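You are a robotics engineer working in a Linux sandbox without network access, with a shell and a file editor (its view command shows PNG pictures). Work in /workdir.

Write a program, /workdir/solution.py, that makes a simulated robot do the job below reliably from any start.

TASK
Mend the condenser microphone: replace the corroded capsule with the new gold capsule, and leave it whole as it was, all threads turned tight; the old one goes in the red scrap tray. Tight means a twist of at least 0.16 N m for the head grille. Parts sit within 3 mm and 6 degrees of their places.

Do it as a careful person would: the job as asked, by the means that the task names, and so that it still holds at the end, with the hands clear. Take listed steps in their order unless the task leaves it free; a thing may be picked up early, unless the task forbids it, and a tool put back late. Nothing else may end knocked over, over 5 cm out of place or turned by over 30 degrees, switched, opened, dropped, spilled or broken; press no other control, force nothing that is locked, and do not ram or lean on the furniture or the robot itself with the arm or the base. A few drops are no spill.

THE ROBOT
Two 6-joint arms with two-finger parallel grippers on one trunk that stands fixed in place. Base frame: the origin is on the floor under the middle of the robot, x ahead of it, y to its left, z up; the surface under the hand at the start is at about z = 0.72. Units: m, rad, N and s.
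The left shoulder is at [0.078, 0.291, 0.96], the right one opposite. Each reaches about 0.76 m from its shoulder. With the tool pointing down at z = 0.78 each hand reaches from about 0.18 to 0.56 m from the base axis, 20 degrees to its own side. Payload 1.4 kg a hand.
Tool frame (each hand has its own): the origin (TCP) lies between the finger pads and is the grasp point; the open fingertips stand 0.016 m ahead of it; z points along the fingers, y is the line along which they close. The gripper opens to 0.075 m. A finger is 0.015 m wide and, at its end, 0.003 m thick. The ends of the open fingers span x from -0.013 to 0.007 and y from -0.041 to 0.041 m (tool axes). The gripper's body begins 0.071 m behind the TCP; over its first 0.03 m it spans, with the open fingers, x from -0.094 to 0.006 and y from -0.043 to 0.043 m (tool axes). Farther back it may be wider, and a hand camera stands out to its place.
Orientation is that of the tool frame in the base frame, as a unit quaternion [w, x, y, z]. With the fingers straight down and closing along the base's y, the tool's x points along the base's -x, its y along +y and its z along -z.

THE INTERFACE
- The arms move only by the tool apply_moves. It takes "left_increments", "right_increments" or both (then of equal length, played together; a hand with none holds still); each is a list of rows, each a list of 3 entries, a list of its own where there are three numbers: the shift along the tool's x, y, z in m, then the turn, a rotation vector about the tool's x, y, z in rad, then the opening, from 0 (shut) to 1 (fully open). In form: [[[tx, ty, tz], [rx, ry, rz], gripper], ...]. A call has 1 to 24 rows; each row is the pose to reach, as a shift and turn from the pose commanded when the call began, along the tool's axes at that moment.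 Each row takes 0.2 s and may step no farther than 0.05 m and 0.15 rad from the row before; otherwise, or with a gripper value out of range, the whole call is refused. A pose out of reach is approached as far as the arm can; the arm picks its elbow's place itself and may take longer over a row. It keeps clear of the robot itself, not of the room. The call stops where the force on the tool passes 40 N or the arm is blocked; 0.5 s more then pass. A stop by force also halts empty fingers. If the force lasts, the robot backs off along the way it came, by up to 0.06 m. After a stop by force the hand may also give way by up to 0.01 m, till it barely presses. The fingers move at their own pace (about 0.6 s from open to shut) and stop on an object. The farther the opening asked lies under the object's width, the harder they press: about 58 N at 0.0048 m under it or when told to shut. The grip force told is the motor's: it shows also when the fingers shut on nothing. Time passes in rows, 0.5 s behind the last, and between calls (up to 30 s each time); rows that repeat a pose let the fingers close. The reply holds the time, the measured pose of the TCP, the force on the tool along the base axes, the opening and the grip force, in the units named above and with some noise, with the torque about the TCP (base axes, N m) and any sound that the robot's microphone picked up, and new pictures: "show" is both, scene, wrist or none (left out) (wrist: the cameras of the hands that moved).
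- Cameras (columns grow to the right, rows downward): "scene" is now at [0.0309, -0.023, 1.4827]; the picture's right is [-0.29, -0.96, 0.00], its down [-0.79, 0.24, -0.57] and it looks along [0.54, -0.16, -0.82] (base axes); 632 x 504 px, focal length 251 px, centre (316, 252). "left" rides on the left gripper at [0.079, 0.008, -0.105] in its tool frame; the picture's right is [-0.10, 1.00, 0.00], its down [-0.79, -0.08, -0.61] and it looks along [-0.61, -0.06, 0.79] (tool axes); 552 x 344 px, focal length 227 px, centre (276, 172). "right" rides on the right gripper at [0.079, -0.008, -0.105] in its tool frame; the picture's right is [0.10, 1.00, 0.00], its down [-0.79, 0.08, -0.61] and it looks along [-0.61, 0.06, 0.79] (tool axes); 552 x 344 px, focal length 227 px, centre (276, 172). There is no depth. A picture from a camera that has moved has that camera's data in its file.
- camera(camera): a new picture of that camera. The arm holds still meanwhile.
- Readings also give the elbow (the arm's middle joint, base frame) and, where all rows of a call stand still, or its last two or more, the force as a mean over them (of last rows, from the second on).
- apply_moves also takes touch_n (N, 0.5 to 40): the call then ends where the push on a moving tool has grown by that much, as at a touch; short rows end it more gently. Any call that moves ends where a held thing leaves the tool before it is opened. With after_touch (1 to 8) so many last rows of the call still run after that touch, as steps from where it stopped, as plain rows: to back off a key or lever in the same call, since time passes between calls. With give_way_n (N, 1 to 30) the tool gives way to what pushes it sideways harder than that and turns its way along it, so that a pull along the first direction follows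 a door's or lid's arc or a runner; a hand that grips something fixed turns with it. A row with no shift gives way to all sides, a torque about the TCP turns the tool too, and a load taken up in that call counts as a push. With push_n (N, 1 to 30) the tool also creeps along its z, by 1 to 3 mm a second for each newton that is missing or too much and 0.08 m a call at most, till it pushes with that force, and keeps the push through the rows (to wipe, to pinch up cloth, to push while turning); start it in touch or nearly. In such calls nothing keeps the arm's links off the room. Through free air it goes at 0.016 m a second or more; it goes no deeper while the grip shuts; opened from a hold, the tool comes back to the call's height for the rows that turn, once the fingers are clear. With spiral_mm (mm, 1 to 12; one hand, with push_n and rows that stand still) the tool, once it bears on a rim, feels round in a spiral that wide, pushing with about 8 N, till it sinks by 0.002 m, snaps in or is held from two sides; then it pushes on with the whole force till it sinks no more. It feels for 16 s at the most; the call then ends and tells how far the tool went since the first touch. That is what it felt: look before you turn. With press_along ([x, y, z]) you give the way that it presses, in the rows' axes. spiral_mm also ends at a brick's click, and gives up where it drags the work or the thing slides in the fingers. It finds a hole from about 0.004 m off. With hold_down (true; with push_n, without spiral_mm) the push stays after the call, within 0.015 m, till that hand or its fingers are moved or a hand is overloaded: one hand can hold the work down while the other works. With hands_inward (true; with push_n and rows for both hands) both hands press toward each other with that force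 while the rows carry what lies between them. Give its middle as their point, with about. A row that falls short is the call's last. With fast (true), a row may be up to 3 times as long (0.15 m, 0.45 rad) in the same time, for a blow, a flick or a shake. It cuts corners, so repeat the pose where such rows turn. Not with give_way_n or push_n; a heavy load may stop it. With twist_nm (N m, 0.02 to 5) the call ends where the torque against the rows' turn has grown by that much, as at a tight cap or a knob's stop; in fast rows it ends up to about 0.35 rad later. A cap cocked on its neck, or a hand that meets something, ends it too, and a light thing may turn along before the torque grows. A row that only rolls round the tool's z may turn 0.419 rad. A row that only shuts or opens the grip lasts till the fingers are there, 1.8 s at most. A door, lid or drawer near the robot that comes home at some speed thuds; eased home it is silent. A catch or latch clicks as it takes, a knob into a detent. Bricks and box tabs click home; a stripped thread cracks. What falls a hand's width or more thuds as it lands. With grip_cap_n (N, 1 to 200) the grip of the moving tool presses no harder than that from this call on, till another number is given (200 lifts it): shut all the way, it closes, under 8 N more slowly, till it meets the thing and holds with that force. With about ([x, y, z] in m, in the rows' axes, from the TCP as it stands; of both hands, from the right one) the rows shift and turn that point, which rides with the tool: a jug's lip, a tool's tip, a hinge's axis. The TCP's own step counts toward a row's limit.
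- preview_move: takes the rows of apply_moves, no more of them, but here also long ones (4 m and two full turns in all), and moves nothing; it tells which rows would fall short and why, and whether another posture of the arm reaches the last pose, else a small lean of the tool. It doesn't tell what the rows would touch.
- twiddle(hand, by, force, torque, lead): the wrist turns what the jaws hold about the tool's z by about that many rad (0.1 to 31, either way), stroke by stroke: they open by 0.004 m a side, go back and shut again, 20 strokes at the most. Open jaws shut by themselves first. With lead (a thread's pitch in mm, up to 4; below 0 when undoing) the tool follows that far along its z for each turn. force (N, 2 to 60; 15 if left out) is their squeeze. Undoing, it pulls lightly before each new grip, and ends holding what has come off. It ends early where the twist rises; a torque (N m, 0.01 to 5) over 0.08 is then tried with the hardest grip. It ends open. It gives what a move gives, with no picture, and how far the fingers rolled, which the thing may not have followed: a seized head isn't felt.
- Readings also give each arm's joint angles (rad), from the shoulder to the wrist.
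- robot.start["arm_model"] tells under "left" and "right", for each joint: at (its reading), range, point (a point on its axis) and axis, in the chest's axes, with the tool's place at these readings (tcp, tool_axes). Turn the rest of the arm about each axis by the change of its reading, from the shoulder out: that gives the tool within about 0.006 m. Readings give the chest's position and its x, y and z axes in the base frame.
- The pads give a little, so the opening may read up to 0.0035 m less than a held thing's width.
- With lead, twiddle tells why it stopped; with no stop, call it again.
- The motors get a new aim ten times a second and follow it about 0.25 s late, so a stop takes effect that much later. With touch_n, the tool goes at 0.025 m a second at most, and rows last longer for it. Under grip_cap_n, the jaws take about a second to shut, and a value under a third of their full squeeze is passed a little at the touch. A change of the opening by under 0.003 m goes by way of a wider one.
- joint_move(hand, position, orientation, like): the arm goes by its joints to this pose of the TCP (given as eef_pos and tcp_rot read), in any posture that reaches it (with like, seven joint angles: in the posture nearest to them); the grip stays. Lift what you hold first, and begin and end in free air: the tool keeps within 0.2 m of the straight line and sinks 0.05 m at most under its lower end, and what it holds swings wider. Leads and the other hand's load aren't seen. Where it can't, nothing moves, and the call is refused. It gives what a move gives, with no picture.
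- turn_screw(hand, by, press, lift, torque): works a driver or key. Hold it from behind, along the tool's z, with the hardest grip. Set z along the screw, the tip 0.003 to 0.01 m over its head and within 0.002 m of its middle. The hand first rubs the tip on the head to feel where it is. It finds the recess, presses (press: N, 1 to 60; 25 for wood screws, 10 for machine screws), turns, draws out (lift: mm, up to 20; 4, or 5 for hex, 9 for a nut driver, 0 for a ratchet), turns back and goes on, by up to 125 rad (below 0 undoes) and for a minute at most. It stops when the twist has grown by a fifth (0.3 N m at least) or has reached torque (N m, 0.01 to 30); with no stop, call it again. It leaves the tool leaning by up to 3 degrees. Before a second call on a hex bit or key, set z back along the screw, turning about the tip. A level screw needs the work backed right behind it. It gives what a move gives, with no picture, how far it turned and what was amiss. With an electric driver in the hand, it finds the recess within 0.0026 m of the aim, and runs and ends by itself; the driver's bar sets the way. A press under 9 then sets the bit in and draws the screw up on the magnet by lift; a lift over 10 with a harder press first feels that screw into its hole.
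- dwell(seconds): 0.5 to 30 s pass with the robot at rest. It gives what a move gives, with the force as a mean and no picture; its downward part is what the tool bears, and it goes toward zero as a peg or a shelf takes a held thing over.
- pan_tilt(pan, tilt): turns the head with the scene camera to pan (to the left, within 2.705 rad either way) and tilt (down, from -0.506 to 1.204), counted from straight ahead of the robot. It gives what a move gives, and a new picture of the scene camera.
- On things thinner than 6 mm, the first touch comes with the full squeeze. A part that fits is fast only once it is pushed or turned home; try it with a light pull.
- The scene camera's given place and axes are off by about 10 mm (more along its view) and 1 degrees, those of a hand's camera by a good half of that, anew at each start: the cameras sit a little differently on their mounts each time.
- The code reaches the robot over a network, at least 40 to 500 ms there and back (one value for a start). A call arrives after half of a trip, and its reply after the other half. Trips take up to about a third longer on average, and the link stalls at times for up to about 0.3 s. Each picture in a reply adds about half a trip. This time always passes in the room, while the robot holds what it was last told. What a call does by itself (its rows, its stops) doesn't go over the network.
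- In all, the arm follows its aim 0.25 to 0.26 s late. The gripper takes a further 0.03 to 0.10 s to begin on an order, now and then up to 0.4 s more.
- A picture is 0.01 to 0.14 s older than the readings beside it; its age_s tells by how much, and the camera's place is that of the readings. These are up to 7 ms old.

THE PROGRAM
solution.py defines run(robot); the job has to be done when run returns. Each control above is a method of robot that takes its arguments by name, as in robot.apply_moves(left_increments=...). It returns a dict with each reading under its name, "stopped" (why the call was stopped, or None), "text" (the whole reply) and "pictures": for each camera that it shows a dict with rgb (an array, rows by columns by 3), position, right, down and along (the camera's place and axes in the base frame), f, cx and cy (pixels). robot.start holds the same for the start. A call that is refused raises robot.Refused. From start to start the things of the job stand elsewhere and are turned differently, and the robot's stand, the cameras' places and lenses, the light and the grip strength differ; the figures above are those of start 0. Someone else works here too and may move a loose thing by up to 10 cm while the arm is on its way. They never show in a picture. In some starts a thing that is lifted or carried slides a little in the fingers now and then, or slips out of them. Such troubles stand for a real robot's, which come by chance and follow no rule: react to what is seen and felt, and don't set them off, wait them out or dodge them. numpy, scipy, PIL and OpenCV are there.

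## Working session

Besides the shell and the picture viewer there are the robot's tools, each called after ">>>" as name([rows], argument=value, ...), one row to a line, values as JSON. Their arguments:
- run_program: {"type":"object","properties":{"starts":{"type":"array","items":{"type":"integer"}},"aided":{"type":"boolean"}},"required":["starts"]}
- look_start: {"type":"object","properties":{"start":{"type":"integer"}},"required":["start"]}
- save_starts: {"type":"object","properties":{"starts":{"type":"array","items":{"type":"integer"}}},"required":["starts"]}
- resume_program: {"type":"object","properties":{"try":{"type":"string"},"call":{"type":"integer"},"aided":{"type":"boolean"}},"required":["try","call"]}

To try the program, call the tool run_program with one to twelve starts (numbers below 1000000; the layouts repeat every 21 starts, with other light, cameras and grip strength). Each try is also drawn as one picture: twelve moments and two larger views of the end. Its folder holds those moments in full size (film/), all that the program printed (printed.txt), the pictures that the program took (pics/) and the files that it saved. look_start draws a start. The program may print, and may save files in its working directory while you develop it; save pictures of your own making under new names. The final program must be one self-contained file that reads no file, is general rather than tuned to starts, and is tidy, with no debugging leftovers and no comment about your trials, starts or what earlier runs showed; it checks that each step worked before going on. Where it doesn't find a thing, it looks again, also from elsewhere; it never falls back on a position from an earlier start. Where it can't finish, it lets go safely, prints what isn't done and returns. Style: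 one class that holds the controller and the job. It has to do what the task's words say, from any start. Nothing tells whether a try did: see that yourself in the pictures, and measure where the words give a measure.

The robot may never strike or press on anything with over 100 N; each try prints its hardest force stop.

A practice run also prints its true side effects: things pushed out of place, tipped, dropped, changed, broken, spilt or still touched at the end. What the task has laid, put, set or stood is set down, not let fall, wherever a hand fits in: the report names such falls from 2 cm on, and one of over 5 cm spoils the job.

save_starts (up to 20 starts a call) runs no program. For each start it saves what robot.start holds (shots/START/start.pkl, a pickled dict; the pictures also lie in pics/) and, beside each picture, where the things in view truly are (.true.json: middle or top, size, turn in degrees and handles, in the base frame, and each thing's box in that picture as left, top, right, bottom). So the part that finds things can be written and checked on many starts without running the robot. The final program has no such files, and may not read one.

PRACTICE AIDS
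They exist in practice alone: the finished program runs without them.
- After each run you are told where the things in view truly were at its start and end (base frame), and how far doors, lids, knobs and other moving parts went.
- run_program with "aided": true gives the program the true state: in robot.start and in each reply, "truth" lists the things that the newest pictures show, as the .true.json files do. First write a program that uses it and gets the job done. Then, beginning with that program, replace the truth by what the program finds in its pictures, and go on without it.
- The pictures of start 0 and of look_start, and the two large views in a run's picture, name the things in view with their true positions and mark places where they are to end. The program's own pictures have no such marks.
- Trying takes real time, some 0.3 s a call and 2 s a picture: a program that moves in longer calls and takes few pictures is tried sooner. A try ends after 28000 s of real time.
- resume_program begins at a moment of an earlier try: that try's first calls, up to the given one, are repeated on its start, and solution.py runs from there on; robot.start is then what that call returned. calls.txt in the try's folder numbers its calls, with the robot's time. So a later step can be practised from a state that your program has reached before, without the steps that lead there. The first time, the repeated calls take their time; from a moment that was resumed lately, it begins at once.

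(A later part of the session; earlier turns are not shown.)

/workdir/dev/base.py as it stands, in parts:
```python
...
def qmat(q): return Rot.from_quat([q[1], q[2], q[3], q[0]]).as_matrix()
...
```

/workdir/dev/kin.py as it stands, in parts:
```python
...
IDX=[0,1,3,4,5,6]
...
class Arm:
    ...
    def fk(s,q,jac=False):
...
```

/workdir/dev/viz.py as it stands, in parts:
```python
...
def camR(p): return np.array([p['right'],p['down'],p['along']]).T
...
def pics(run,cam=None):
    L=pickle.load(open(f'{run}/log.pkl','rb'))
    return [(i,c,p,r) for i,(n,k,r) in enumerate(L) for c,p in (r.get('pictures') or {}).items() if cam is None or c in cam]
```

View /workdir/tmp/a.png

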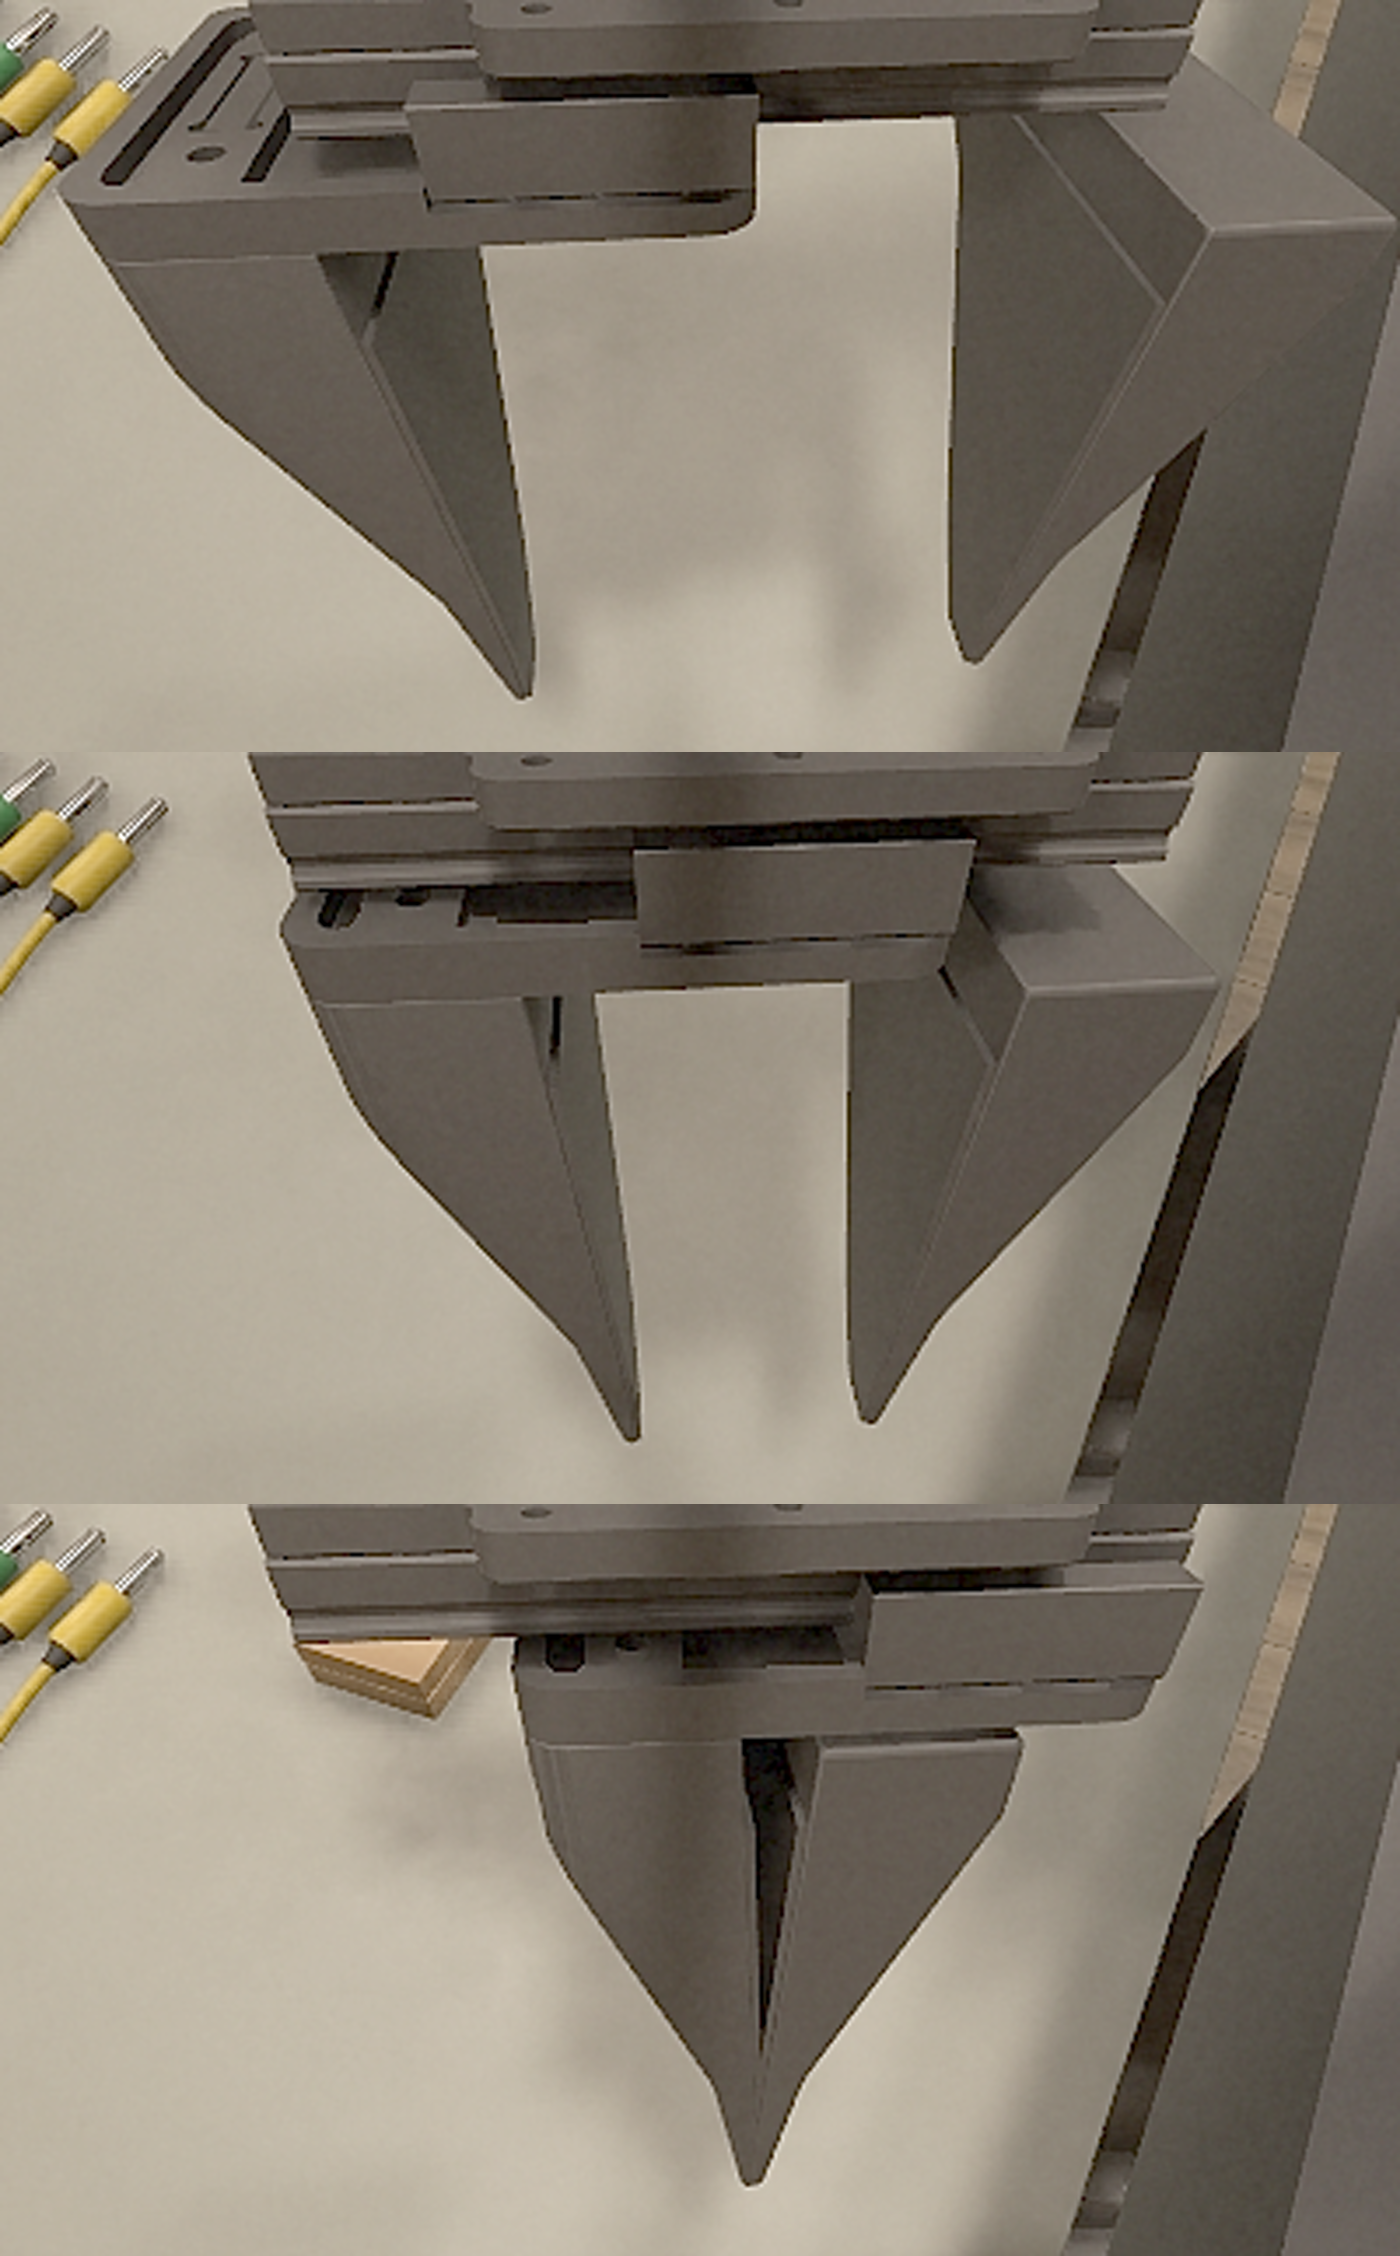

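```bash
cd /workdir; cat > tmp/n.py <<'EOF'
import sys; sys.path.insert(0,'dev')
from viz import *; from base import qmat; from kin import *
np.set_printoptions(precision=3,suppress=True,linewidth=200)
for run in ('runs/007_start2','runs/007_start8','runs/007_start11'):
  for h in ('left','right'):
    T=[];W=[];E=[]
    PP=pics(run,(h,)); A=Arm(PP[0][3],h)
    for i,c,p,r in PP[1:]:
        R=qmat(r[h+'_tcp_rot']); T.append(R.T@(p['position']-r[h+'_eef_pos'])); W.append(R.T@camR(p))
        a,B=A.fk(np.array(r[h+'_joint angles'])[IDX]); E.append(np.r_[(a-r[h+'_eef_pos'])*1000,Rot.from_matrix(B@R.T).as_rotvec()*57.3])
    T=np.array(T)*1000; W=Rot.from_matrix(W); M=W.mean()
    print(h,T.mean(0),T.std(0),(W*M.inv()).as_rotvec().std(0)*57.3,M.as_rotvec().round(5).tolist(),'FK',np.mean(E,0),np.std(E,0))
L=pickle.load(open('runs/008_start2/log.pkl','rb'))
for n,k,r in L[40:52]: print(r['left_eef_pos'],r['left_tcp_rot'],r['left_joint angles'],r['right_eef_pos'],r['chest position'])
for s in range(6):
    st=pickle.load(open(f'shots/{s}/start.pkl','rb')); A=Arm(st,'left'); p,R,J,P=A.fk(np.array([0,0,np.pi/2,np.pi/2,np.pi/2,0]),True); print(P[[0,1,2,3,4,5]].ravel()*1000,p*1000)
EOF
python3 tmp/n.py
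```

```text
left [  78.829    7.364 -104.934] [0.313 0.294 0.224] [0.069 0.053 0.043] [-0.49812, -0.54745, 1.60109] FK [ 0.009 -0.052  0.016  0.     0.007 -0.023] [0.291 0.234 0.29  0.06  0.064 0.062]
right [  78.582   -7.617 -105.212] [0.078 0.098 0.084] [0.025 0.042 0.057] [-0.53251, -0.48507, 1.41381] FK [-0.155  0.004 -0.133 -0.054  0.013  0.024] [0.139 0.033 0.098 0.039 0.069 0.075]
left [  78.923    8.163 -104.868] [0.363 0.235 0.196] [0.054 0.059 0.051] [-0.49608, -0.5476, 1.6004] FK [ 0.221 -0.2    0.052  0.002 -0.003 -0.029] [0.262 0.305 0.269 0.049 0.076 0.064]
right [  79.442   -7.408 -104.883] [0.079 0.103 0.052] [0.042 0.037 0.021] [-0.53288, -0.48272, 1.41478] FK [ 0.43   0.051 -0.171  0.057 -0.063 -0.047] [0.135 0.112 0.102 0.025 0.082 0.042]
left [  79.534    7.804 -105.201] [0.225 0.338 0.219] [0.051 0.067 0.044] [-0.49596, -0.54805, 1.60102] FK [ 0.105 -0.143 -0.1   -0.011  0.003 -0.029] [0.272 0.246 0.279 0.053 0.066 0.066]
right [  79.473   -8.262 -104.928] [0.094 0.065 0.076] [0.059 0.037 0.016] [-0.53187, -0.48321, 1.4161] FK [-0.008 -0.152  0.019  0.012 -0.021 -0.053] [0.178 0.057 0.1   0.037 0.076 0.019]
[0.4997, 0.1992, 0.9601] [0.246, 0.099, 0.964, -0.027] [0.227, 0.396, 0.0, 1.461, 0.784, 1.58, 0.021] [0.2485, -0.3503, 0.9801] [-0.0001, 0.0001, 0.96]
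[0.4997, 0.1991, 0.9601] [0.247, 0.099, 0.964, -0.027] [0.227, 0.396, 0.0, 1.461, 0.784, 1.58, 0.021] [0.2485, -0.3503, 0.9801] [-0.0001, 0.0001, 0.96]
[0.4997, 0.199, 0.9601] [0.247, 0.099, 0.964, -0.027] [0.227, 0.396, 0.0, 1.461, 0.784, 1.58, 0.021] [0.2485, -0.3503, 0.9801] [-0.0001, 0.0001, 0.96]
[0.4998, 0.1989, 0.9602] [0.247, 0.099, 0.964, -0.026] [0.227, 0.396, 0.0, 1.461, 0.784, 1.58, 0.021] [0.2485, -0.3503, 0.9801] [-0.0001, 0.0001, 0.96]
[0.4998, 0.1989, 0.9602] [0.247, 0.099, 0.964, -0.026] [0.227, 0.396, 0.0, 1.459, 0.784, 1.58, 0.021] [0.2485, -0.3503, 0.98] [-0.0001, 0.0001, 0.96]
[0.4999, 0.1988, 0.9603] [0.247, 0.099, 0.964, -0.026] [0.227, 0.396, 0.0, 1.459, 0.784, 1.58, 0.021] [0.2484, -0.3503, 0.98] [-0.0001, 0.0001, 0.96]
[0.4998, 0.1985, 0.9605] [0.247, 0.099, 0.964, -0.026] [0.229, 0.398, 0.0, 1.457, 0.784, 1.58, 0.021] [0.2482, -0.3506, 0.98] [-0.0001, 0.0001, 0.96]
[0.5004, 0.1975, 0.9611] [0.247, 0.099, 0.964, -0.026] [0.23, 0.4, 0.0, 1.454, 0.785, 1.581, 0.023] [0.2481, -0.3505, 0.9798] [-0.0001, 0.0001, 0.96]
[0.4966, 0.1937, 0.9498] [0.217, 0.088, 0.972, -0.011] [0.25, 0.454, 0.0, 1.401, 0.85, 1.616, 0.059] [0.2481, -0.3505, 0.9798] [-0.0001, 0.0001, 0.96]
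[0.4946, 0.1951, 0.949] [0.212, 0.083, 0.974, -0.007] [0.25, 0.456, 0.0, 1.401, 0.86, 1.625, 0.066] [0.2481, -0.3505, 0.9798] [-0.0001, 0.0001, 0.96]
[0.4998, 0.209, 0.9686] [0.268, 0.102, 0.957, -0.033] [0.199, 0.349, 0.0, 1.508, 0.74, 1.553, -0.009] [0.2481, -0.3505, 0.9798] [-0.0001, 0.0001, 0.96]
[0.5027, 0.2071, 0.9701] [0.275, 0.108, 0.955, -0.038] [0.199, 0.347, 0.0, 1.51, 0.724, 1.543, -0.019] [0.2481, -0.3505, 0.9798] [-0.0001, 0.0001, 0.96]
[  60.1    300.     919.      80.136  299.992  959.9     80.127  299.959 1223.855  325.148  300.023 1283.838  364.6    299.959 1209.908  325.09   299.986 1174.523] [ 281.135  300.014 1043.542]
[  60.1    299.9    919.1     80.125  299.906  960.      80.13   299.902 1223.987  325.075  299.85  1284.031  364.597  299.883 1210.028  325.129  299.956 1174.717] [ 281.1    299.929 1043.703]
[  60.02   300.076  919.1     79.967  300.084  960.      80.002  300.038 1223.998  324.966  300.004 1284.053  364.499  299.937 1209.987  324.98   299.969 1174.732] [ 281.009  299.966 1043.694]
[  60.12   299.976  919.      80.065  299.985  959.9     80.141  299.947 1223.941  325.127  299.855 1283.937  364.65   299.882 1209.943  325.086  299.891 1174.619] [ 281.073  299.918 1043.607]
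[  59.8    300.     919.2     79.817  299.954  960.1     79.83   299.991 1224.087  324.779  299.967 1284.079  364.263  300.02  1210.157  324.826  299.974 1174.77 ] [ 280.836  299.983 1043.839]
[  60.12   299.676  919.2     80.09   299.602  960.1     80.12   299.659 1224.13   325.099  299.529 1284.107  364.658  299.587 1210.089  325.145  299.536 1174.791] [ 281.081  299.634 1043.732]
```

```bash
cd /workdir; ls; ls dev runs; wc -l dev/*; cat dev/kin.py dev/base.py dev/base2.py
```

```text
dev
pics
runs
shots
solution.py
start0
tmp
dev:
ba.py
base.py
base2.py
e1.py
e2.py
e3.py
e4.py
e5.py
errfit.py
kin.py
mont.py
reach.py
viz.py

runs:
003_start5
004_start0
005_start0
006_start0
007_start11
007_start2
007_start8
008_start11
008_start2
009_start11
009_start2
   75 dev/ba.py
   57 dev/base.py
   67 dev/base2.py
   29 dev/e1.py
   33 dev/e2.py
   20 dev/e3.py
   26 dev/e4.py
   17 dev/e5.py
   35 dev/errfit.py
   32 dev/kin.py
   15 dev/mont.py
   22 dev/reach.py
   23 dev/viz.py
  451 total
import numpy as np, pickle
from scipy.spatial.transform import Rotation as Rot
IDX=[0,1,3,4,5,6]
def rodr(a,t):
    K=np.array([[0,-a[2],a[1]],[a[2],0,-a[0]],[-a[1],a[0],0]]); return np.eye(3)+np.sin(t)*K+(1-np.cos(t))*K@K
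class Arm:
    def __init__(s,start,h):
        m=start['arm_model'][h]; c=np.array(start['chest position']); A=np.array(start['chest axes']).T
        s.at=np.array(m['at'])[IDX]; s.rng=np.array(m['range'])[IDX]
        s.pt=np.array(m['point'])[IDX]@A.T+c; ax=np.array(m['axis'])[IDX]@A.T; s.ax=ax/np.linalg.norm(ax,axis=1)[:,None]
        s.tcp=A@np.array(m['tcp'])+c; U,_,V=np.linalg.svd(A@np.array(m['tool_axes']).T); s.R=U@V
    def fk(s,q,jac=False):
        R=np.eye(3); t=np.zeros(3); P=[];Ax=[]
        for i in range(6):
            P.append(R@s.pt[i]+t); Ax.append(R@s.ax[i])
            Ri=rodr(s.ax[i],q[i]-s.at[i]); t=R@(s.pt[i]-Ri@s.pt[i])+t; R=R@Ri
        p=R@s.tcp+t
        if jac:
            P=np.array(P);Ax=np.array(Ax)
            return p,R@s.R,np.vstack([np.cross(Ax,p-P).T,Ax.T]),P
        return p,R@s.R
    def ik(s,p,R,q0=None,lim=True,margin=0.0):
        q=(s.at if q0 is None else np.array(q0)).copy()
        for _ in range(60):
            a,B,J,_=s.fk(q,True)
            e=np.r_[p-a,Rot.from_matrix(R@B.T).as_rotvec()]
            if np.abs(e).max()<1e-5: break
            W=np.array([1,1,1,.2,.2,.2]);Jw=J*W[:,None]
            dq=np.linalg.solve(Jw.T@Jw+1e-5*np.eye(6),Jw.T@(e*W))
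            q=q+dq*min(1,0.4/np.abs(dq).max())
            if lim: q=np.clip(q,s.rng[:,0]+margin,s.rng[:,1]-margin)
        return q,np.linalg.norm(e[:3])+0.2*np.linalg.norm(e[3:])
import pickle, time
import numpy as np, cv2
from scipy.spatial.transform import Rotation as Rot

def qmat(q): return Rot.from_quat([q[1], q[2], q[3], q[0]]).as_matrix()
def unit(v): v=np.asarray(v,float); return v/np.linalg.norm(v)
def tool(yaw=0.0, pitch=0.0, roll=0.0):
    """yaw: heading of -x tool about base z; pitch: fingers lean forward from straight down."""
    return (Rot.from_euler('z',yaw)*Rot.from_euler('y',-pitch)).as_matrix()@np.diag([-1.,1,-1])@Rot.from_euler('z',roll).as_matrix()

class Rig:
    def __init__(s, robot):
        s.robot=robot; s.r=robot.start; s.log=[('start',{},robot.start)]
        s.cmd={h:s.pose(h) for h in ('left','right')}
        s.grip={h:min(1.0,s.r[h+'_width']/0.075) for h in ('left','right')}
    def pose(s,h): return np.array(s.r[h+'_eef_pos']), qmat(s.r[h+'_tcp_rot'])
    def call(s,name,**k):
        r=getattr(s.robot,name)(**k)
        s.log.append((name,k,r))
        if 'left_eef_pos' in r: s.r=r
        return r
    def rep(s,h,tag=''):
        p,R=s.pose(h); pc,Rc=s.cmd[h]
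        print(f"[{len(s.log)-1}] t={s.r['time']:.1f} {tag} {h} p={p.round(4)} err={((p-pc)*1000).round(1)} rot={np.degrees(Rot.from_matrix(R@Rc.T).as_rotvec()).round(2)} F={s.r[h+'_contact_force']} T={s.r[h+'_torque']} w={s.r[h+'_width']} g={s.r[h+'_gripper_force']} stop={s.r['stopped']}")
    def go(s,h,p,R=None,g=None,step=0.04,rstep=0.13,hold=0,**k):
        p0,R0=s.cmd[h]; p=np.array(p,float)
        if R is None: R=R0
        if g is not None: s.grip[h]=g
        d=p-p0; w=Rot.from_matrix(R0.T@R).as_rotvec()
        n=max(1,int(np.ceil(max(np.linalg.norm(d)/step,np.linalg.norm(w)/rstep))))
        way=[(p0+d*i/n,R0@Rot.from_rotvec(w*i/n).as_matrix()) for i in range(1,n+1)]
        way+=[way[-1]]*hold
        show=k.pop('show',None)
        while way:
            part,way=way[:24],way[24:]
            pc,Rc=s.cmd[h]
            rows=[[(Rc.T@(a-pc)).tolist(),Rot.from_matrix(Rc.T@B).as_rotvec().tolist(),s.grip[h]] for a,B in part]
            kk=dict(k)
            if show and not way: kk['show']=show
            r=s.call('apply_moves',**{h+'_increments':rows},**kk)
            s.cmd[h]=part[-1]
            if r['stopped']:
                print('STOP',r['text']); s.cmd[h]=s.pose(h); break
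        s.rep(h,'go')
        return r
    def truth(s,name):
        for _,_,r in reversed(s.log):
            for t in r.get('truth',[]) or []:
                if t['name']==name and 'centre' in t: return t
    def save(s): pickle.dump(s.log,open('log.pkl','wb'))
    def view(s,h,target,dist,az,el):
        """Put the hand camera dist from target, looking along azimuth az, el below the level."""
        along=np.array([np.cos(az)*np.cos(el),np.sin(az)*np.cos(el),-np.sin(el)])
        R=tool(az,np.pi/2-el-np.radians(37.7))
        sg=1 if h=='left' else -1
        p=np.array(target)-along*dist-R@np.array([0.079,0.008*sg,-0.105])
        return p,R
class Rig2(Rig):
    def __init__(s,robot):
        super().__init__(robot)
        s.arm={h:Arm(robot.start,h) for h in ('left','right')}
        s.qc={h:s.q(h) for h in ('left','right')}
        s.cmd={h:s.arm[h].fk(s.qc[h]) for h in ('left','right')}
        s.qlog=[]
    def q(s,h): return np.array(s.r[h+'_joint angles'])[IDX]
    def way(s,h,qs,g=None,**k):
        if g is not None: s.grip[h]=g
        A=s.arm[h]; show=k.pop('show',None); qs=list(qs)
        while qs:
            part,qs=qs[:24],qs[24:]
            pc,Rc=s.cmd[h]; P=[A.fk(q) for q in part]
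            rows=[[(Rc.T@(a-pc)).tolist(),Rot.from_matrix(Rc.T@B).as_rotvec().tolist(),s.grip[h]] for a,B in P]
            kk=dict(k)
            if show and not qs: kk['show']=show
            r=s.call('apply_moves',**{h+'_increments':rows},**kk)
            s.cmd[h]=P[-1]; s.qc[h]=part[-1]
            s.qlog.append((len(s.log)-1,h,part[-1],s.q(h)))
            if r['stopped'] or any('out of reach' in x for x in r):
                print('STOP',r['stopped'],[(a,b) for a,b in r.items() if 'out of reach' in a]); s.qc[h]=s.q(h); s.cmd[h]=A.fk(s.qc[h]); break
        s.rep(h,'dq='+str(((s.q(h)-s.qc[h])*1000).round().astype(int)))
        return r
    def goq(s,h,q,step=0.04,rstep=0.12,hold=0,**k):
        A=s.arm[h]; q0=s.qc[h]; n=1
        while True:
            qs=[q0+(q-q0)*i/n for i in range(n+1)]; P=[A.fk(x) for x in qs]
            if all(np.linalg.norm(a[0]-b[0])<step and Rot.from_matrix(a[1].T@b[1]).magnitude()<rstep for a,b in zip(P,P[1:])): break
            n+=1+n//5
        return s.way(h,qs[1:]+[q]*hold,**k)
    def goj(s,h,p,R,**k):
        q,e=s.arm[h].ik(np.array(p,float),R,s.qc[h],margin=0.01)
        if e>1e-3: print('UNREACH',h,p,e,q); return None
        return s.goq(h,q,**k)
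    def gol(s,h,p,R=None,step=0.03,rstep=0.12,hold=0,**k):
        p0,R0=s.cmd[h]; p=np.array(p,float)
        if R is None: R=R0
        d=p-p0; w=Rot.from_matrix(R0.T@R).as_rotvec()
        n=max(1,int(np.ceil(max(np.linalg.norm(d)/step,np.linalg.norm(w)/rstep))))
        qs=[];q=s.qc[h]
        for i in range(1,n+1):
            q,e=s.arm[h].ik(p0+d*i/n,R0@Rot.from_rotvec(w*i/n).as_matrix(),q,margin=0.005)
            if e>1e-3: print('UNREACH',h,p,e,q); return None
            qs.append(q)
        return s.way(h,qs+[q]*hold,**k)
    def save(s): pickle.dump(s.log,open('log.pkl','wb')); pickle.dump(s.qlog,open('qlog.pkl','wb'))
    def settle(s,h,p,R,n=4,tol=0.001,**k):
        A=s.arm[h]; qt,e=A.ik(np.array(p,float),R,s.q(h),margin=0.005)
        for i in range(n):
            pm,Rm=s.pose(h)
            if np.linalg.norm(pm-p)<tol and Rot.from_matrix(Rm.T@R).magnitude()<0.01: break
            qc=np.clip(s.qc[h]+(qt-s.q(h)),A.rng[:,0]+0.005,A.rng[:,1]-0.005)
            s.goq(h,qc,hold=1,**k)
        print('   settled',((s.pose(h)[0]-p)*1000).round(1),np.degrees(Rot.from_matrix(s.pose(h)[1]@R.T).as_rotvec()).round(2))
    def shift(s,h,d,R=None,**k): return s.gol(h,s.cmd[h][0]+np.array(d),R,**k)
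    def tr(s,*names):
        r=s.call('camera',camera='scene')
        for t in r.get('truth',[]):
            if 'centre' in t and any(n in t['name'] for n in (names or ('body','grille','d capsule'))): print('      T',t['name'],t['centre'],t['yaw'],t['tilt'],t['size'] if 'corr' in t['name'] else '')
    def extra(s,r):
        print('\n'.join('      >'+l for l in r['text'].split('\n') if not l.startswith(('left_','right_','chest','head pan','time')) and 'joints allow' not in l))
    def resync(s,h): s.qc[h]=s.q(h); s.cmd[h]=s.arm[h].fk(s.qc[h])
    def qfine(s,h,r=None):
        r=r or s.r; A=s.arm[h]; q0=np.array(r[h+'_joint angles'])[IDX]; p,R,J,_=A.fk(q0,True)
        e=np.r_[r[h+'_eef_pos']-p,Rot.from_matrix(qmat(r[h+'_tcp_rot'])@R.T).as_rotvec()]; W=np.r_[[1/0.00012]*3,[1/0.0008]*3]
        return q0+np.linalg.lstsq(np.vstack([J*W[:,None],np.eye(6)/0.0006]),np.r_[e*W,np.zeros(6)],rcond=None)[0]
```

```bash
cd /workdir; cat dev/viz.py dev/mont.py dev/ba.py dev/errfit.py; cat dev/e4.py dev/e5.py
```

```text
import numpy as np, cv2, pickle
from scipy.spatial.transform import Rotation as Rot
def camR(p): return np.array([p['right'],p['down'],p['along']]).T
def proj(p,X,pos=None,R=None):
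    pos=p['position'] if pos is None else pos; R=camR(p) if R is None else R
    c=(np.asarray(X)-pos)@R
    return np.stack([p['cx']+p['f']*c[...,0]/c[...,2],p['cy']+p['f']*c[...,1]/c[...,2]],-1)
def ring(c,r,n=60,ax=(0,0,1)):
    ax=np.array(ax,float); u=np.cross(ax,[0.3,0.1,0.9]); u/=np.linalg.norm(u); v=np.cross(ax,u)
    t=np.linspace(0,2*np.pi,n); return np.array(c)+r*(np.outer(np.cos(t),u)+np.outer(np.sin(t),v))
def canvas(p,sc): return cv2.resize(np.ascontiguousarray(p['rgb'][...,::-1]),None,fx=sc,fy=sc,interpolation=cv2.INTER_CUBIC)
def line(im,uv,sc,col=(0,255,0)): cv2.polylines(im,[np.round((uv*sc-0.5)*16).astype(np.int32)],False,col,1,cv2.LINE_AA,4)
def dots(im,uv,sc,col=(0,255,0),r=1):
    for u in uv:
        if np.all(np.abs(u)<5000): cv2.circle(im,tuple(np.round((u*sc-0.5)*16).astype(int)),int(r*16),col,-1,cv2.LINE_AA,4)
def sheet(ims,cols,out):
    h=max(i.shape[0] for i in ims);w=max(i.shape[1] for i in ims)
    W=np.zeros((h*((len(ims)+cols-1)//cols),w*cols,3),np.uint8)
    for i,im in enumerate(ims): W[h*(i//cols):h*(i//cols)+im.shape[0],w*(i%cols):w*(i%cols)+im.shape[1]]=im
    cv2.imwrite(out,W)
def pics(run,cam=None):
    L=pickle.load(open(f'{run}/log.pkl','rb'))
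    return [(i,c,p,r) for i,(n,k,r) in enumerate(L) for c,p in (r.get('pictures') or {}).items() if cam is None or c in cam]
import sys,glob
from PIL import Image,ImageDraw
# usage: mont.py rundir out scale cols names...
d,out,sc,cols=sys.argv[1],sys.argv[2],float(sys.argv[3]),int(sys.argv[4])
fs=[]
for n in sys.argv[5:]: fs+=sorted(glob.glob(f'{d}/pics/{n}.png'))
ims=[]
for f in fs:
    im=Image.open(f).convert('RGB')
    if 'scene' not in f: im=im.rotate(180)
    im=im.resize((int(im.width*sc),int(im.height*sc)),Image.LANCZOS); ImageDraw.Draw(im).text((3,3),f.split('/')[-1],fill=(0,255,0)); ims.append(im)
w=max(i.width for i in ims);h=max(i.height for i in ims)
W=Image.new('RGB',(w*cols,h*((len(ims)+cols-1)//cols)))
for i,im in enumerate(ims): W.paste(im,(w*(i%cols),h*(i//cols)))
W.save(out)
import sys; sys.path.insert(0,'dev')
from viz import *; from kin import *; from base import qmat
import scipy.sparse as sp, scipy.sparse.linalg as spl
np.set_printoptions(precision=4,suppress=True,linewidth=200)
run=sys.argv[1]
P=[(i,p,r) for i,c,p,r in pics(run,('left',)) if i>=17]
stack=np.array([p['rgb'].mean(2) for _,p,_ in P])
mask=np.percentile(stack,85,axis=0)<75
mask=cv2.dilate(mask.astype(np.uint8),np.ones((9,9),np.uint8))
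sift=cv2.SIFT_create(contrastThreshold=0.015)
K=[];D=[]
for _,p,_ in P:
    g=cv2.cvtColor(p['rgb'],cv2.COLOR_RGB2GRAY); k,d=sift.detectAndCompute(g,(1-mask)*255)
    K.append(np.array([x.pt for x in k])+0.25); D.append(np.sqrt(d/d.sum(1)[:,None]))
def rays(p,uv): 
    d=np.c_[(uv[:,0]-p['cx'])/p['f'],(uv[:,1]-p['cy'])/p['f'],np.ones(len(uv))]; return d/np.linalg.norm(d,axis=1)[:,None]
par={}
def find(a):
    while par.setdefault(a,a)!=a: par[a]=par[par[a]]; a=par[a]
    return a
for a in range(len(P)):
    for b in range(a):
        S=D[a]@D[b].T; j=S.argmax(1); i2=S.argmax(0); top=np.sort(S,1)[:,-2:]
        d1=np.sqrt(np.maximum(2-2*top[:,1],0));d2=np.sqrt(2-2*top[:,0])
        ok=(i2[j]==np.arange(len(j)))&(d1<0.75*d2)
        ia=np.where(ok)[0]; ib=j[ia]
        if len(ia)<15: continue
        pa,pb=P[a][1],P[b][1]
        ra=rays(pa,K[a][ia])@camR(pa).T; rb=rays(pb,K[b][ib])@camR(pb).T; t=pb['position']-pa['position']
        n=np.cross(t,ra); n/=np.linalg.norm(n,axis=1)[:,None]
        ok=np.abs((n*rb).sum(1))<0.12; ia=ia[ok];ib=ib[ok]
        if len(ia)<15: continue
        Km=np.array([[pa['f'],0,pa['cx']],[0,pa['f'],pa['cy']],[0,0,1]])
        E,m=cv2.findEssentialMat(K[a][ia],K[b][ib],Km,cv2.RANSAC,0.999,1.0)
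        if m is None or m.sum()<12: continue
        for x,y in zip(ia[m.ravel()>0],ib[m.ravel()>0]): par[find((a,x))]=find((b,y))
T={}
for k in list(par): T.setdefault(find(k),[]).append(k)
T=[t for t in T.values() if len(t)>=3 and len({a for a,_ in t})==len(t)]
C=np.array([p['position'] for _,p,_ in P]); Rm=np.array([camR(p) for _,p,_ in P]); C0=C.copy();R0=Rm.copy()
X=[];obs=[]
for t in T:
    A=np.zeros((3,3));b=np.zeros(3)
    for a,x in t:
        d=Rm[a]@rays(P[a][1],K[a][[x]])[0]; M=np.eye(3)-np.outer(d,d); A+=M;b+=M@C[a]
    x=np.linalg.solve(A+1e-9*np.eye(3),b)
    if min((x-C[a])@Rm[a][:,2] for a,_ in t)<0.08 or np.linalg.norm(x)>8:
        a,k=t[0]; x=C[a]+2.5*Rm[a]@rays(P[a][1],K[a][[k]])[0]
        if min((x-C[a])@Rm[a][:,2] for a,_ in t)<0.08: continue
    for a,k in t: obs.append((a,len(X),*K[a][k]))
    X.append(x)
X=np.array(X);obs=np.array(obs);ia=obs[:,0].astype(int);ix=obs[:,1].astype(int);uv=obs[:,2:]
print(len(P),len(X),len(obs))
intr=np.array([226.7,276,172,0.0]); n=len(P)
def skew(v):
    S=np.zeros((len(v),3,3));S[:,0,1]=-v[:,2];S[:,0,2]=v[:,1];S[:,1,0]=v[:,2];S[:,1,2]=-v[:,0];S[:,2,0]=-v[:,1];S[:,2,1]=v[:,0];return S
for it in range(60):
    d=X[ix]-C[ia]; c=np.einsum('nji,nj->ni',Rm[ia],d); z=np.maximum(c[:,2],0.03); m=c[:,:2]/z[:,None]; r2=(m**2).sum(1); g=1+intr[3]*r2
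    res=intr[0]*m*g[:,None]+intr[1:3]-uv; e=np.linalg.norm(res,axis=1)
    sc=max(0.5,12*0.85**it); w=1/np.sqrt(1+(e/sc)**2)/0.4*(c[:,2]>0.03)
    if it>30: w*=e<2.5
    Jc=np.zeros((len(c),2,3));Jc[:,0,0]=Jc[:,1,1]=intr[0]/z;Jc[:,:,2]=-intr[0]*m/z[:,None]
    JX=np.einsum('nij,nkj->nik',Jc,Rm[ia]); JR=JX@skew(d)
    JI=np.zeros((len(c),2,4));JI[:,:,0]=m;JI[:,0,1]=JI[:,1,2]=1;JI[:,:,3]=intr[0]*m*r2[:,None]
    V=np.concatenate([-JX,JR,JX,JI],2)*w[:,None,None]
    col=np.concatenate([ia[:,None]*6+np.arange(6),6*n+4+ix[:,None]*3+np.arange(3),np.tile(6*n+np.arange(4),(len(c),1))],1)
    J=sp.csr_matrix((V.ravel(),(np.repeat(np.arange(2*len(c)),13),np.repeat(col,2,0).ravel())),shape=(2*len(c),6*n+4+3*len(X)))
    pw=np.r_[np.tile([1/0.01]*3+[1/0.05]*3,n),np.array([1/5,1/5,1/5,1/0.1])*(1 if it>25 else 1e3),np.repeat(1/np.linalg.norm(X-C.mean(0),axis=1)*2,3)]
    pr=np.r_[np.c_[C-C0,Rot.from_matrix(Rm@R0.transpose(0,2,1)).as_rotvec()].ravel(),intr-[226.7,276,172,0],np.zeros(3*len(X))]
    dx=-spl.spsolve((J.T@J+sp.diags(pw**2)).tocsc(),J.T@(res*w[:,None]).ravel()+pw**2*pr)
    dc=dx[:6*n].reshape(n,6);C+=dc[:,:3];Rm=Rot.from_rotvec(dc[:,3:]).as_matrix()@Rm;intr+=dx[6*n:6*n+4];X+=dx[6*n+4:].reshape(-1,3)
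print('median err',np.median(e),'inl',(e<1.5).mean(),'intr',intr)
cnt=np.bincount(ia[e<1.5],minlength=n)
pickle.dump(dict(idx=[i for i,_,_ in P],C=C,R=Rm,C0=C0,R0=R0,cnt=cnt,X=X),open(f'{run}/ba.pkl','wb'))
print(cnt)
import sys; sys.path.insert(0,'dev')
from viz import *; from kin import *; from base import qmat
from scipy.optimize import least_squares
np.set_printoptions(precision=3,suppress=True,linewidth=200)
def grav(A,q):
    p,R,J,P=A.fk(q,True); ax=J[3:].T
    body=p+R@np.array([-0.044,0,-0.10])
    pts=[((P[1]+P[2])/2,1.3,2),((P[2]+P[3])/2,1.0,3),(P[3],0.45,4),(P[5],0.4,5),(body,0.7,6)]
    return np.array([sum(np.cross(c-P[j],[0,0,-9.81*m])@ax[j] for c,m,l in pts if j<l) for j in range(6)])
for run in sys.argv[1:]:
    B=pickle.load(open(f'{run}/ba.pkl','rb')); L=pickle.load(open(f'{run}/log.pkl','rb')); QL={i:(a,b) for i,h,a,b in pickle.load(open(f'{run}/qlog.pkl','rb'))}
    A=Arm(L[0][2],'left'); ok=B['cnt']>=30; idx=np.array(B['idx'])[ok]; C=B['C'][ok];R=B['R'][ok]
    Q=np.array([QL[i][1] for i in idx]); DQ=np.array([QL[i][0]-QL[i][1] for i in idx]); G=np.array([grav(A,q) for q in Q])
    mt=np.array([0.079,0.0077,-0.105]); mR=np.array([[-0.0976,0.9952,0],[-0.787,-0.0772,-0.612],[-0.609,-0.0596,0.791]]).T; U,_,V=np.linalg.svd(mR);mR=U@V
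    S=np.sign(DQ)
    def model(x,use):
        out=[]
        Rg=Rot.from_rotvec(x[3:6]).as_matrix()
        for n in range(len(Q)):
            d=x[13:19].copy()
            if 'g' in use: d+=x[19:25]*G[n]
            if 'b' in use: d+=x[25:31]*S[n]
            if 's' in use: d+=x[31:37]*np.tanh(G[n]/0.05)
            if 'q' in use: d+=x[37:43]*(Q[n]-Q.mean(0))
            if 'h' in use: d+=x[43:49]*np.sin(Q[n])+x[49:55]*np.cos(Q[n])
            p,Rt=A.fk(Q[n]+d); c=p+Rt@(mt+x[7:10]); Rc=Rt@Rot.from_rotvec(x[10:13]).as_matrix()@mR
            out.append(np.r_[(c-(Rg@(C[n]-C.mean(0))*(1+x[6])+C.mean(0)+x[:3]))*1000,Rot.from_matrix(Rc@(Rg@R[n]).T).as_rotvec()*57.3*4])
        return np.array(out)
    for use in ('','g','b','s','q','gb','gs','gbs','gbsq','gbsh'):
        f=least_squares(lambda x:np.r_[model(x,use).ravel(),x[:7]/0.1,x[7:10]/0.005,x[10:13]/0.01,x[13:]/0.05],np.zeros(55),loss='soft_l1')
        r=model(f.x,use); x=f.x
        print(run[-7:],use.ljust(5),'rms mm',r[:,:3].std(0),'deg',r[:,3:].std(0)/4)
        if use in('','gbs'):
            print('     scale',x[6],'mount',x[7:10]*1000,x[10:13]*57.3,'\n     off',x[13:19]*57.3,'\n     grav',x[19:25]*57.3,'\n     back',x[25:31]*57.3,'\n     sgn',x[31:37]*57.3)
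    print('G range',G.min(0),G.max(0))
def run(robot):
    s=Rig2(robot)
    rng=np.random.default_rng(1)
    try:
        mic=np.array(s.truth('microphone body')['centre'])
        s.goj('right',[0.25,-0.35,0.98],tool(0,0.2))
        s.goj('left',[0.25,0.45,0.98],tool(0,0.2))
        r=s.call('pan_tilt',pan=0.1,tilt=1.0)
        for h,p,yaw in (('right',[0.24,-0.33,0.84],1.0),('left',[0.24,0.42,0.84],-1.1)):
            s.goj(h,p,tool(yaw,-0.3))
            for g in (1,0.75,0.5,0.25,0.0):
                s.shift(h,[0,0,0],g=g,hold=4,show='wrist')
            s.goj(h,[0.25,-0.35 if h=='right' else 0.45,0.98],tool(0,0.2),g=1)
        n=0
        while n<36:
            p=np.array([rng.uniform(0.28,0.52),rng.uniform(0.0,0.42),rng.uniform(0.95,1.0)]); az=np.arctan2(p[1]-0.3,p[0]-0.06)
            R=tool(rng.uniform(-1.2,1.0),rng.uniform(0.1,0.75))
            q,e=s.arm['left'].ik(p,R,s.qc['left'],margin=0.08)
            if e>1e-4 or q[2]<0.3: continue
            s.goq('left',q,hold=2,show='wrist'); n+=1
        s.goj('left',[0.25,0.45,0.98],tool(0,0.2))
        for k in range(8):
            p=np.array([rng.uniform(0.24,0.3),rng.uniform(0.36,0.46),rng.uniform(0.8,0.88)])
            s.goj('left',p,tool(rng.uniform(-0.9,0.1),rng.uniform(0.3,0.7)),hold=2,show='wrist')
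    finally:
        s.save()
import io,contextlib
def run(robot):
    s=Rig2(robot); out=[]
    rng=np.random.default_rng(0)
    try:
      with contextlib.redirect_stdout(io.StringIO()):
        s.goj('right',[0.25,-0.35,0.98],tool(0,0.2))
        s.goj('left',[0.50,0.2,0.96],tool(-0.2,0.5))
        q0=s.qc['left'].copy(); b=np.array([0.008,0.026,-0.024,0.027,0.019,0.017])
        for name,hi,lo,n,per in (('A',1.6,0.6,20,1),('B',2.2,0.8,20,1),('C',1.5,0.7,20,2),('D',2.2,1.0,10,1),('E',1.5,1.5,20,1)):
            for rep in range(6):
                qt=q0+rng.normal(size=6)*0.008
                e0=s.qfine('left')-qt; p0=s.pose('left')[0]-s.arm['left'].fk(qt)[0]
                s.way('left',[qt+b*a*(-1)**(i//per) for i,a in enumerate(np.linspace(hi,lo,n))]+[qt]*2,fast=True)
                out.append((name,e0,s.qfine('left')-qt,p0,s.pose('left')[0]-s.arm['left'].fk(qt)[0]))
    finally:
        pickle.dump(out,open('out.pkl','wb')); s.save()
```

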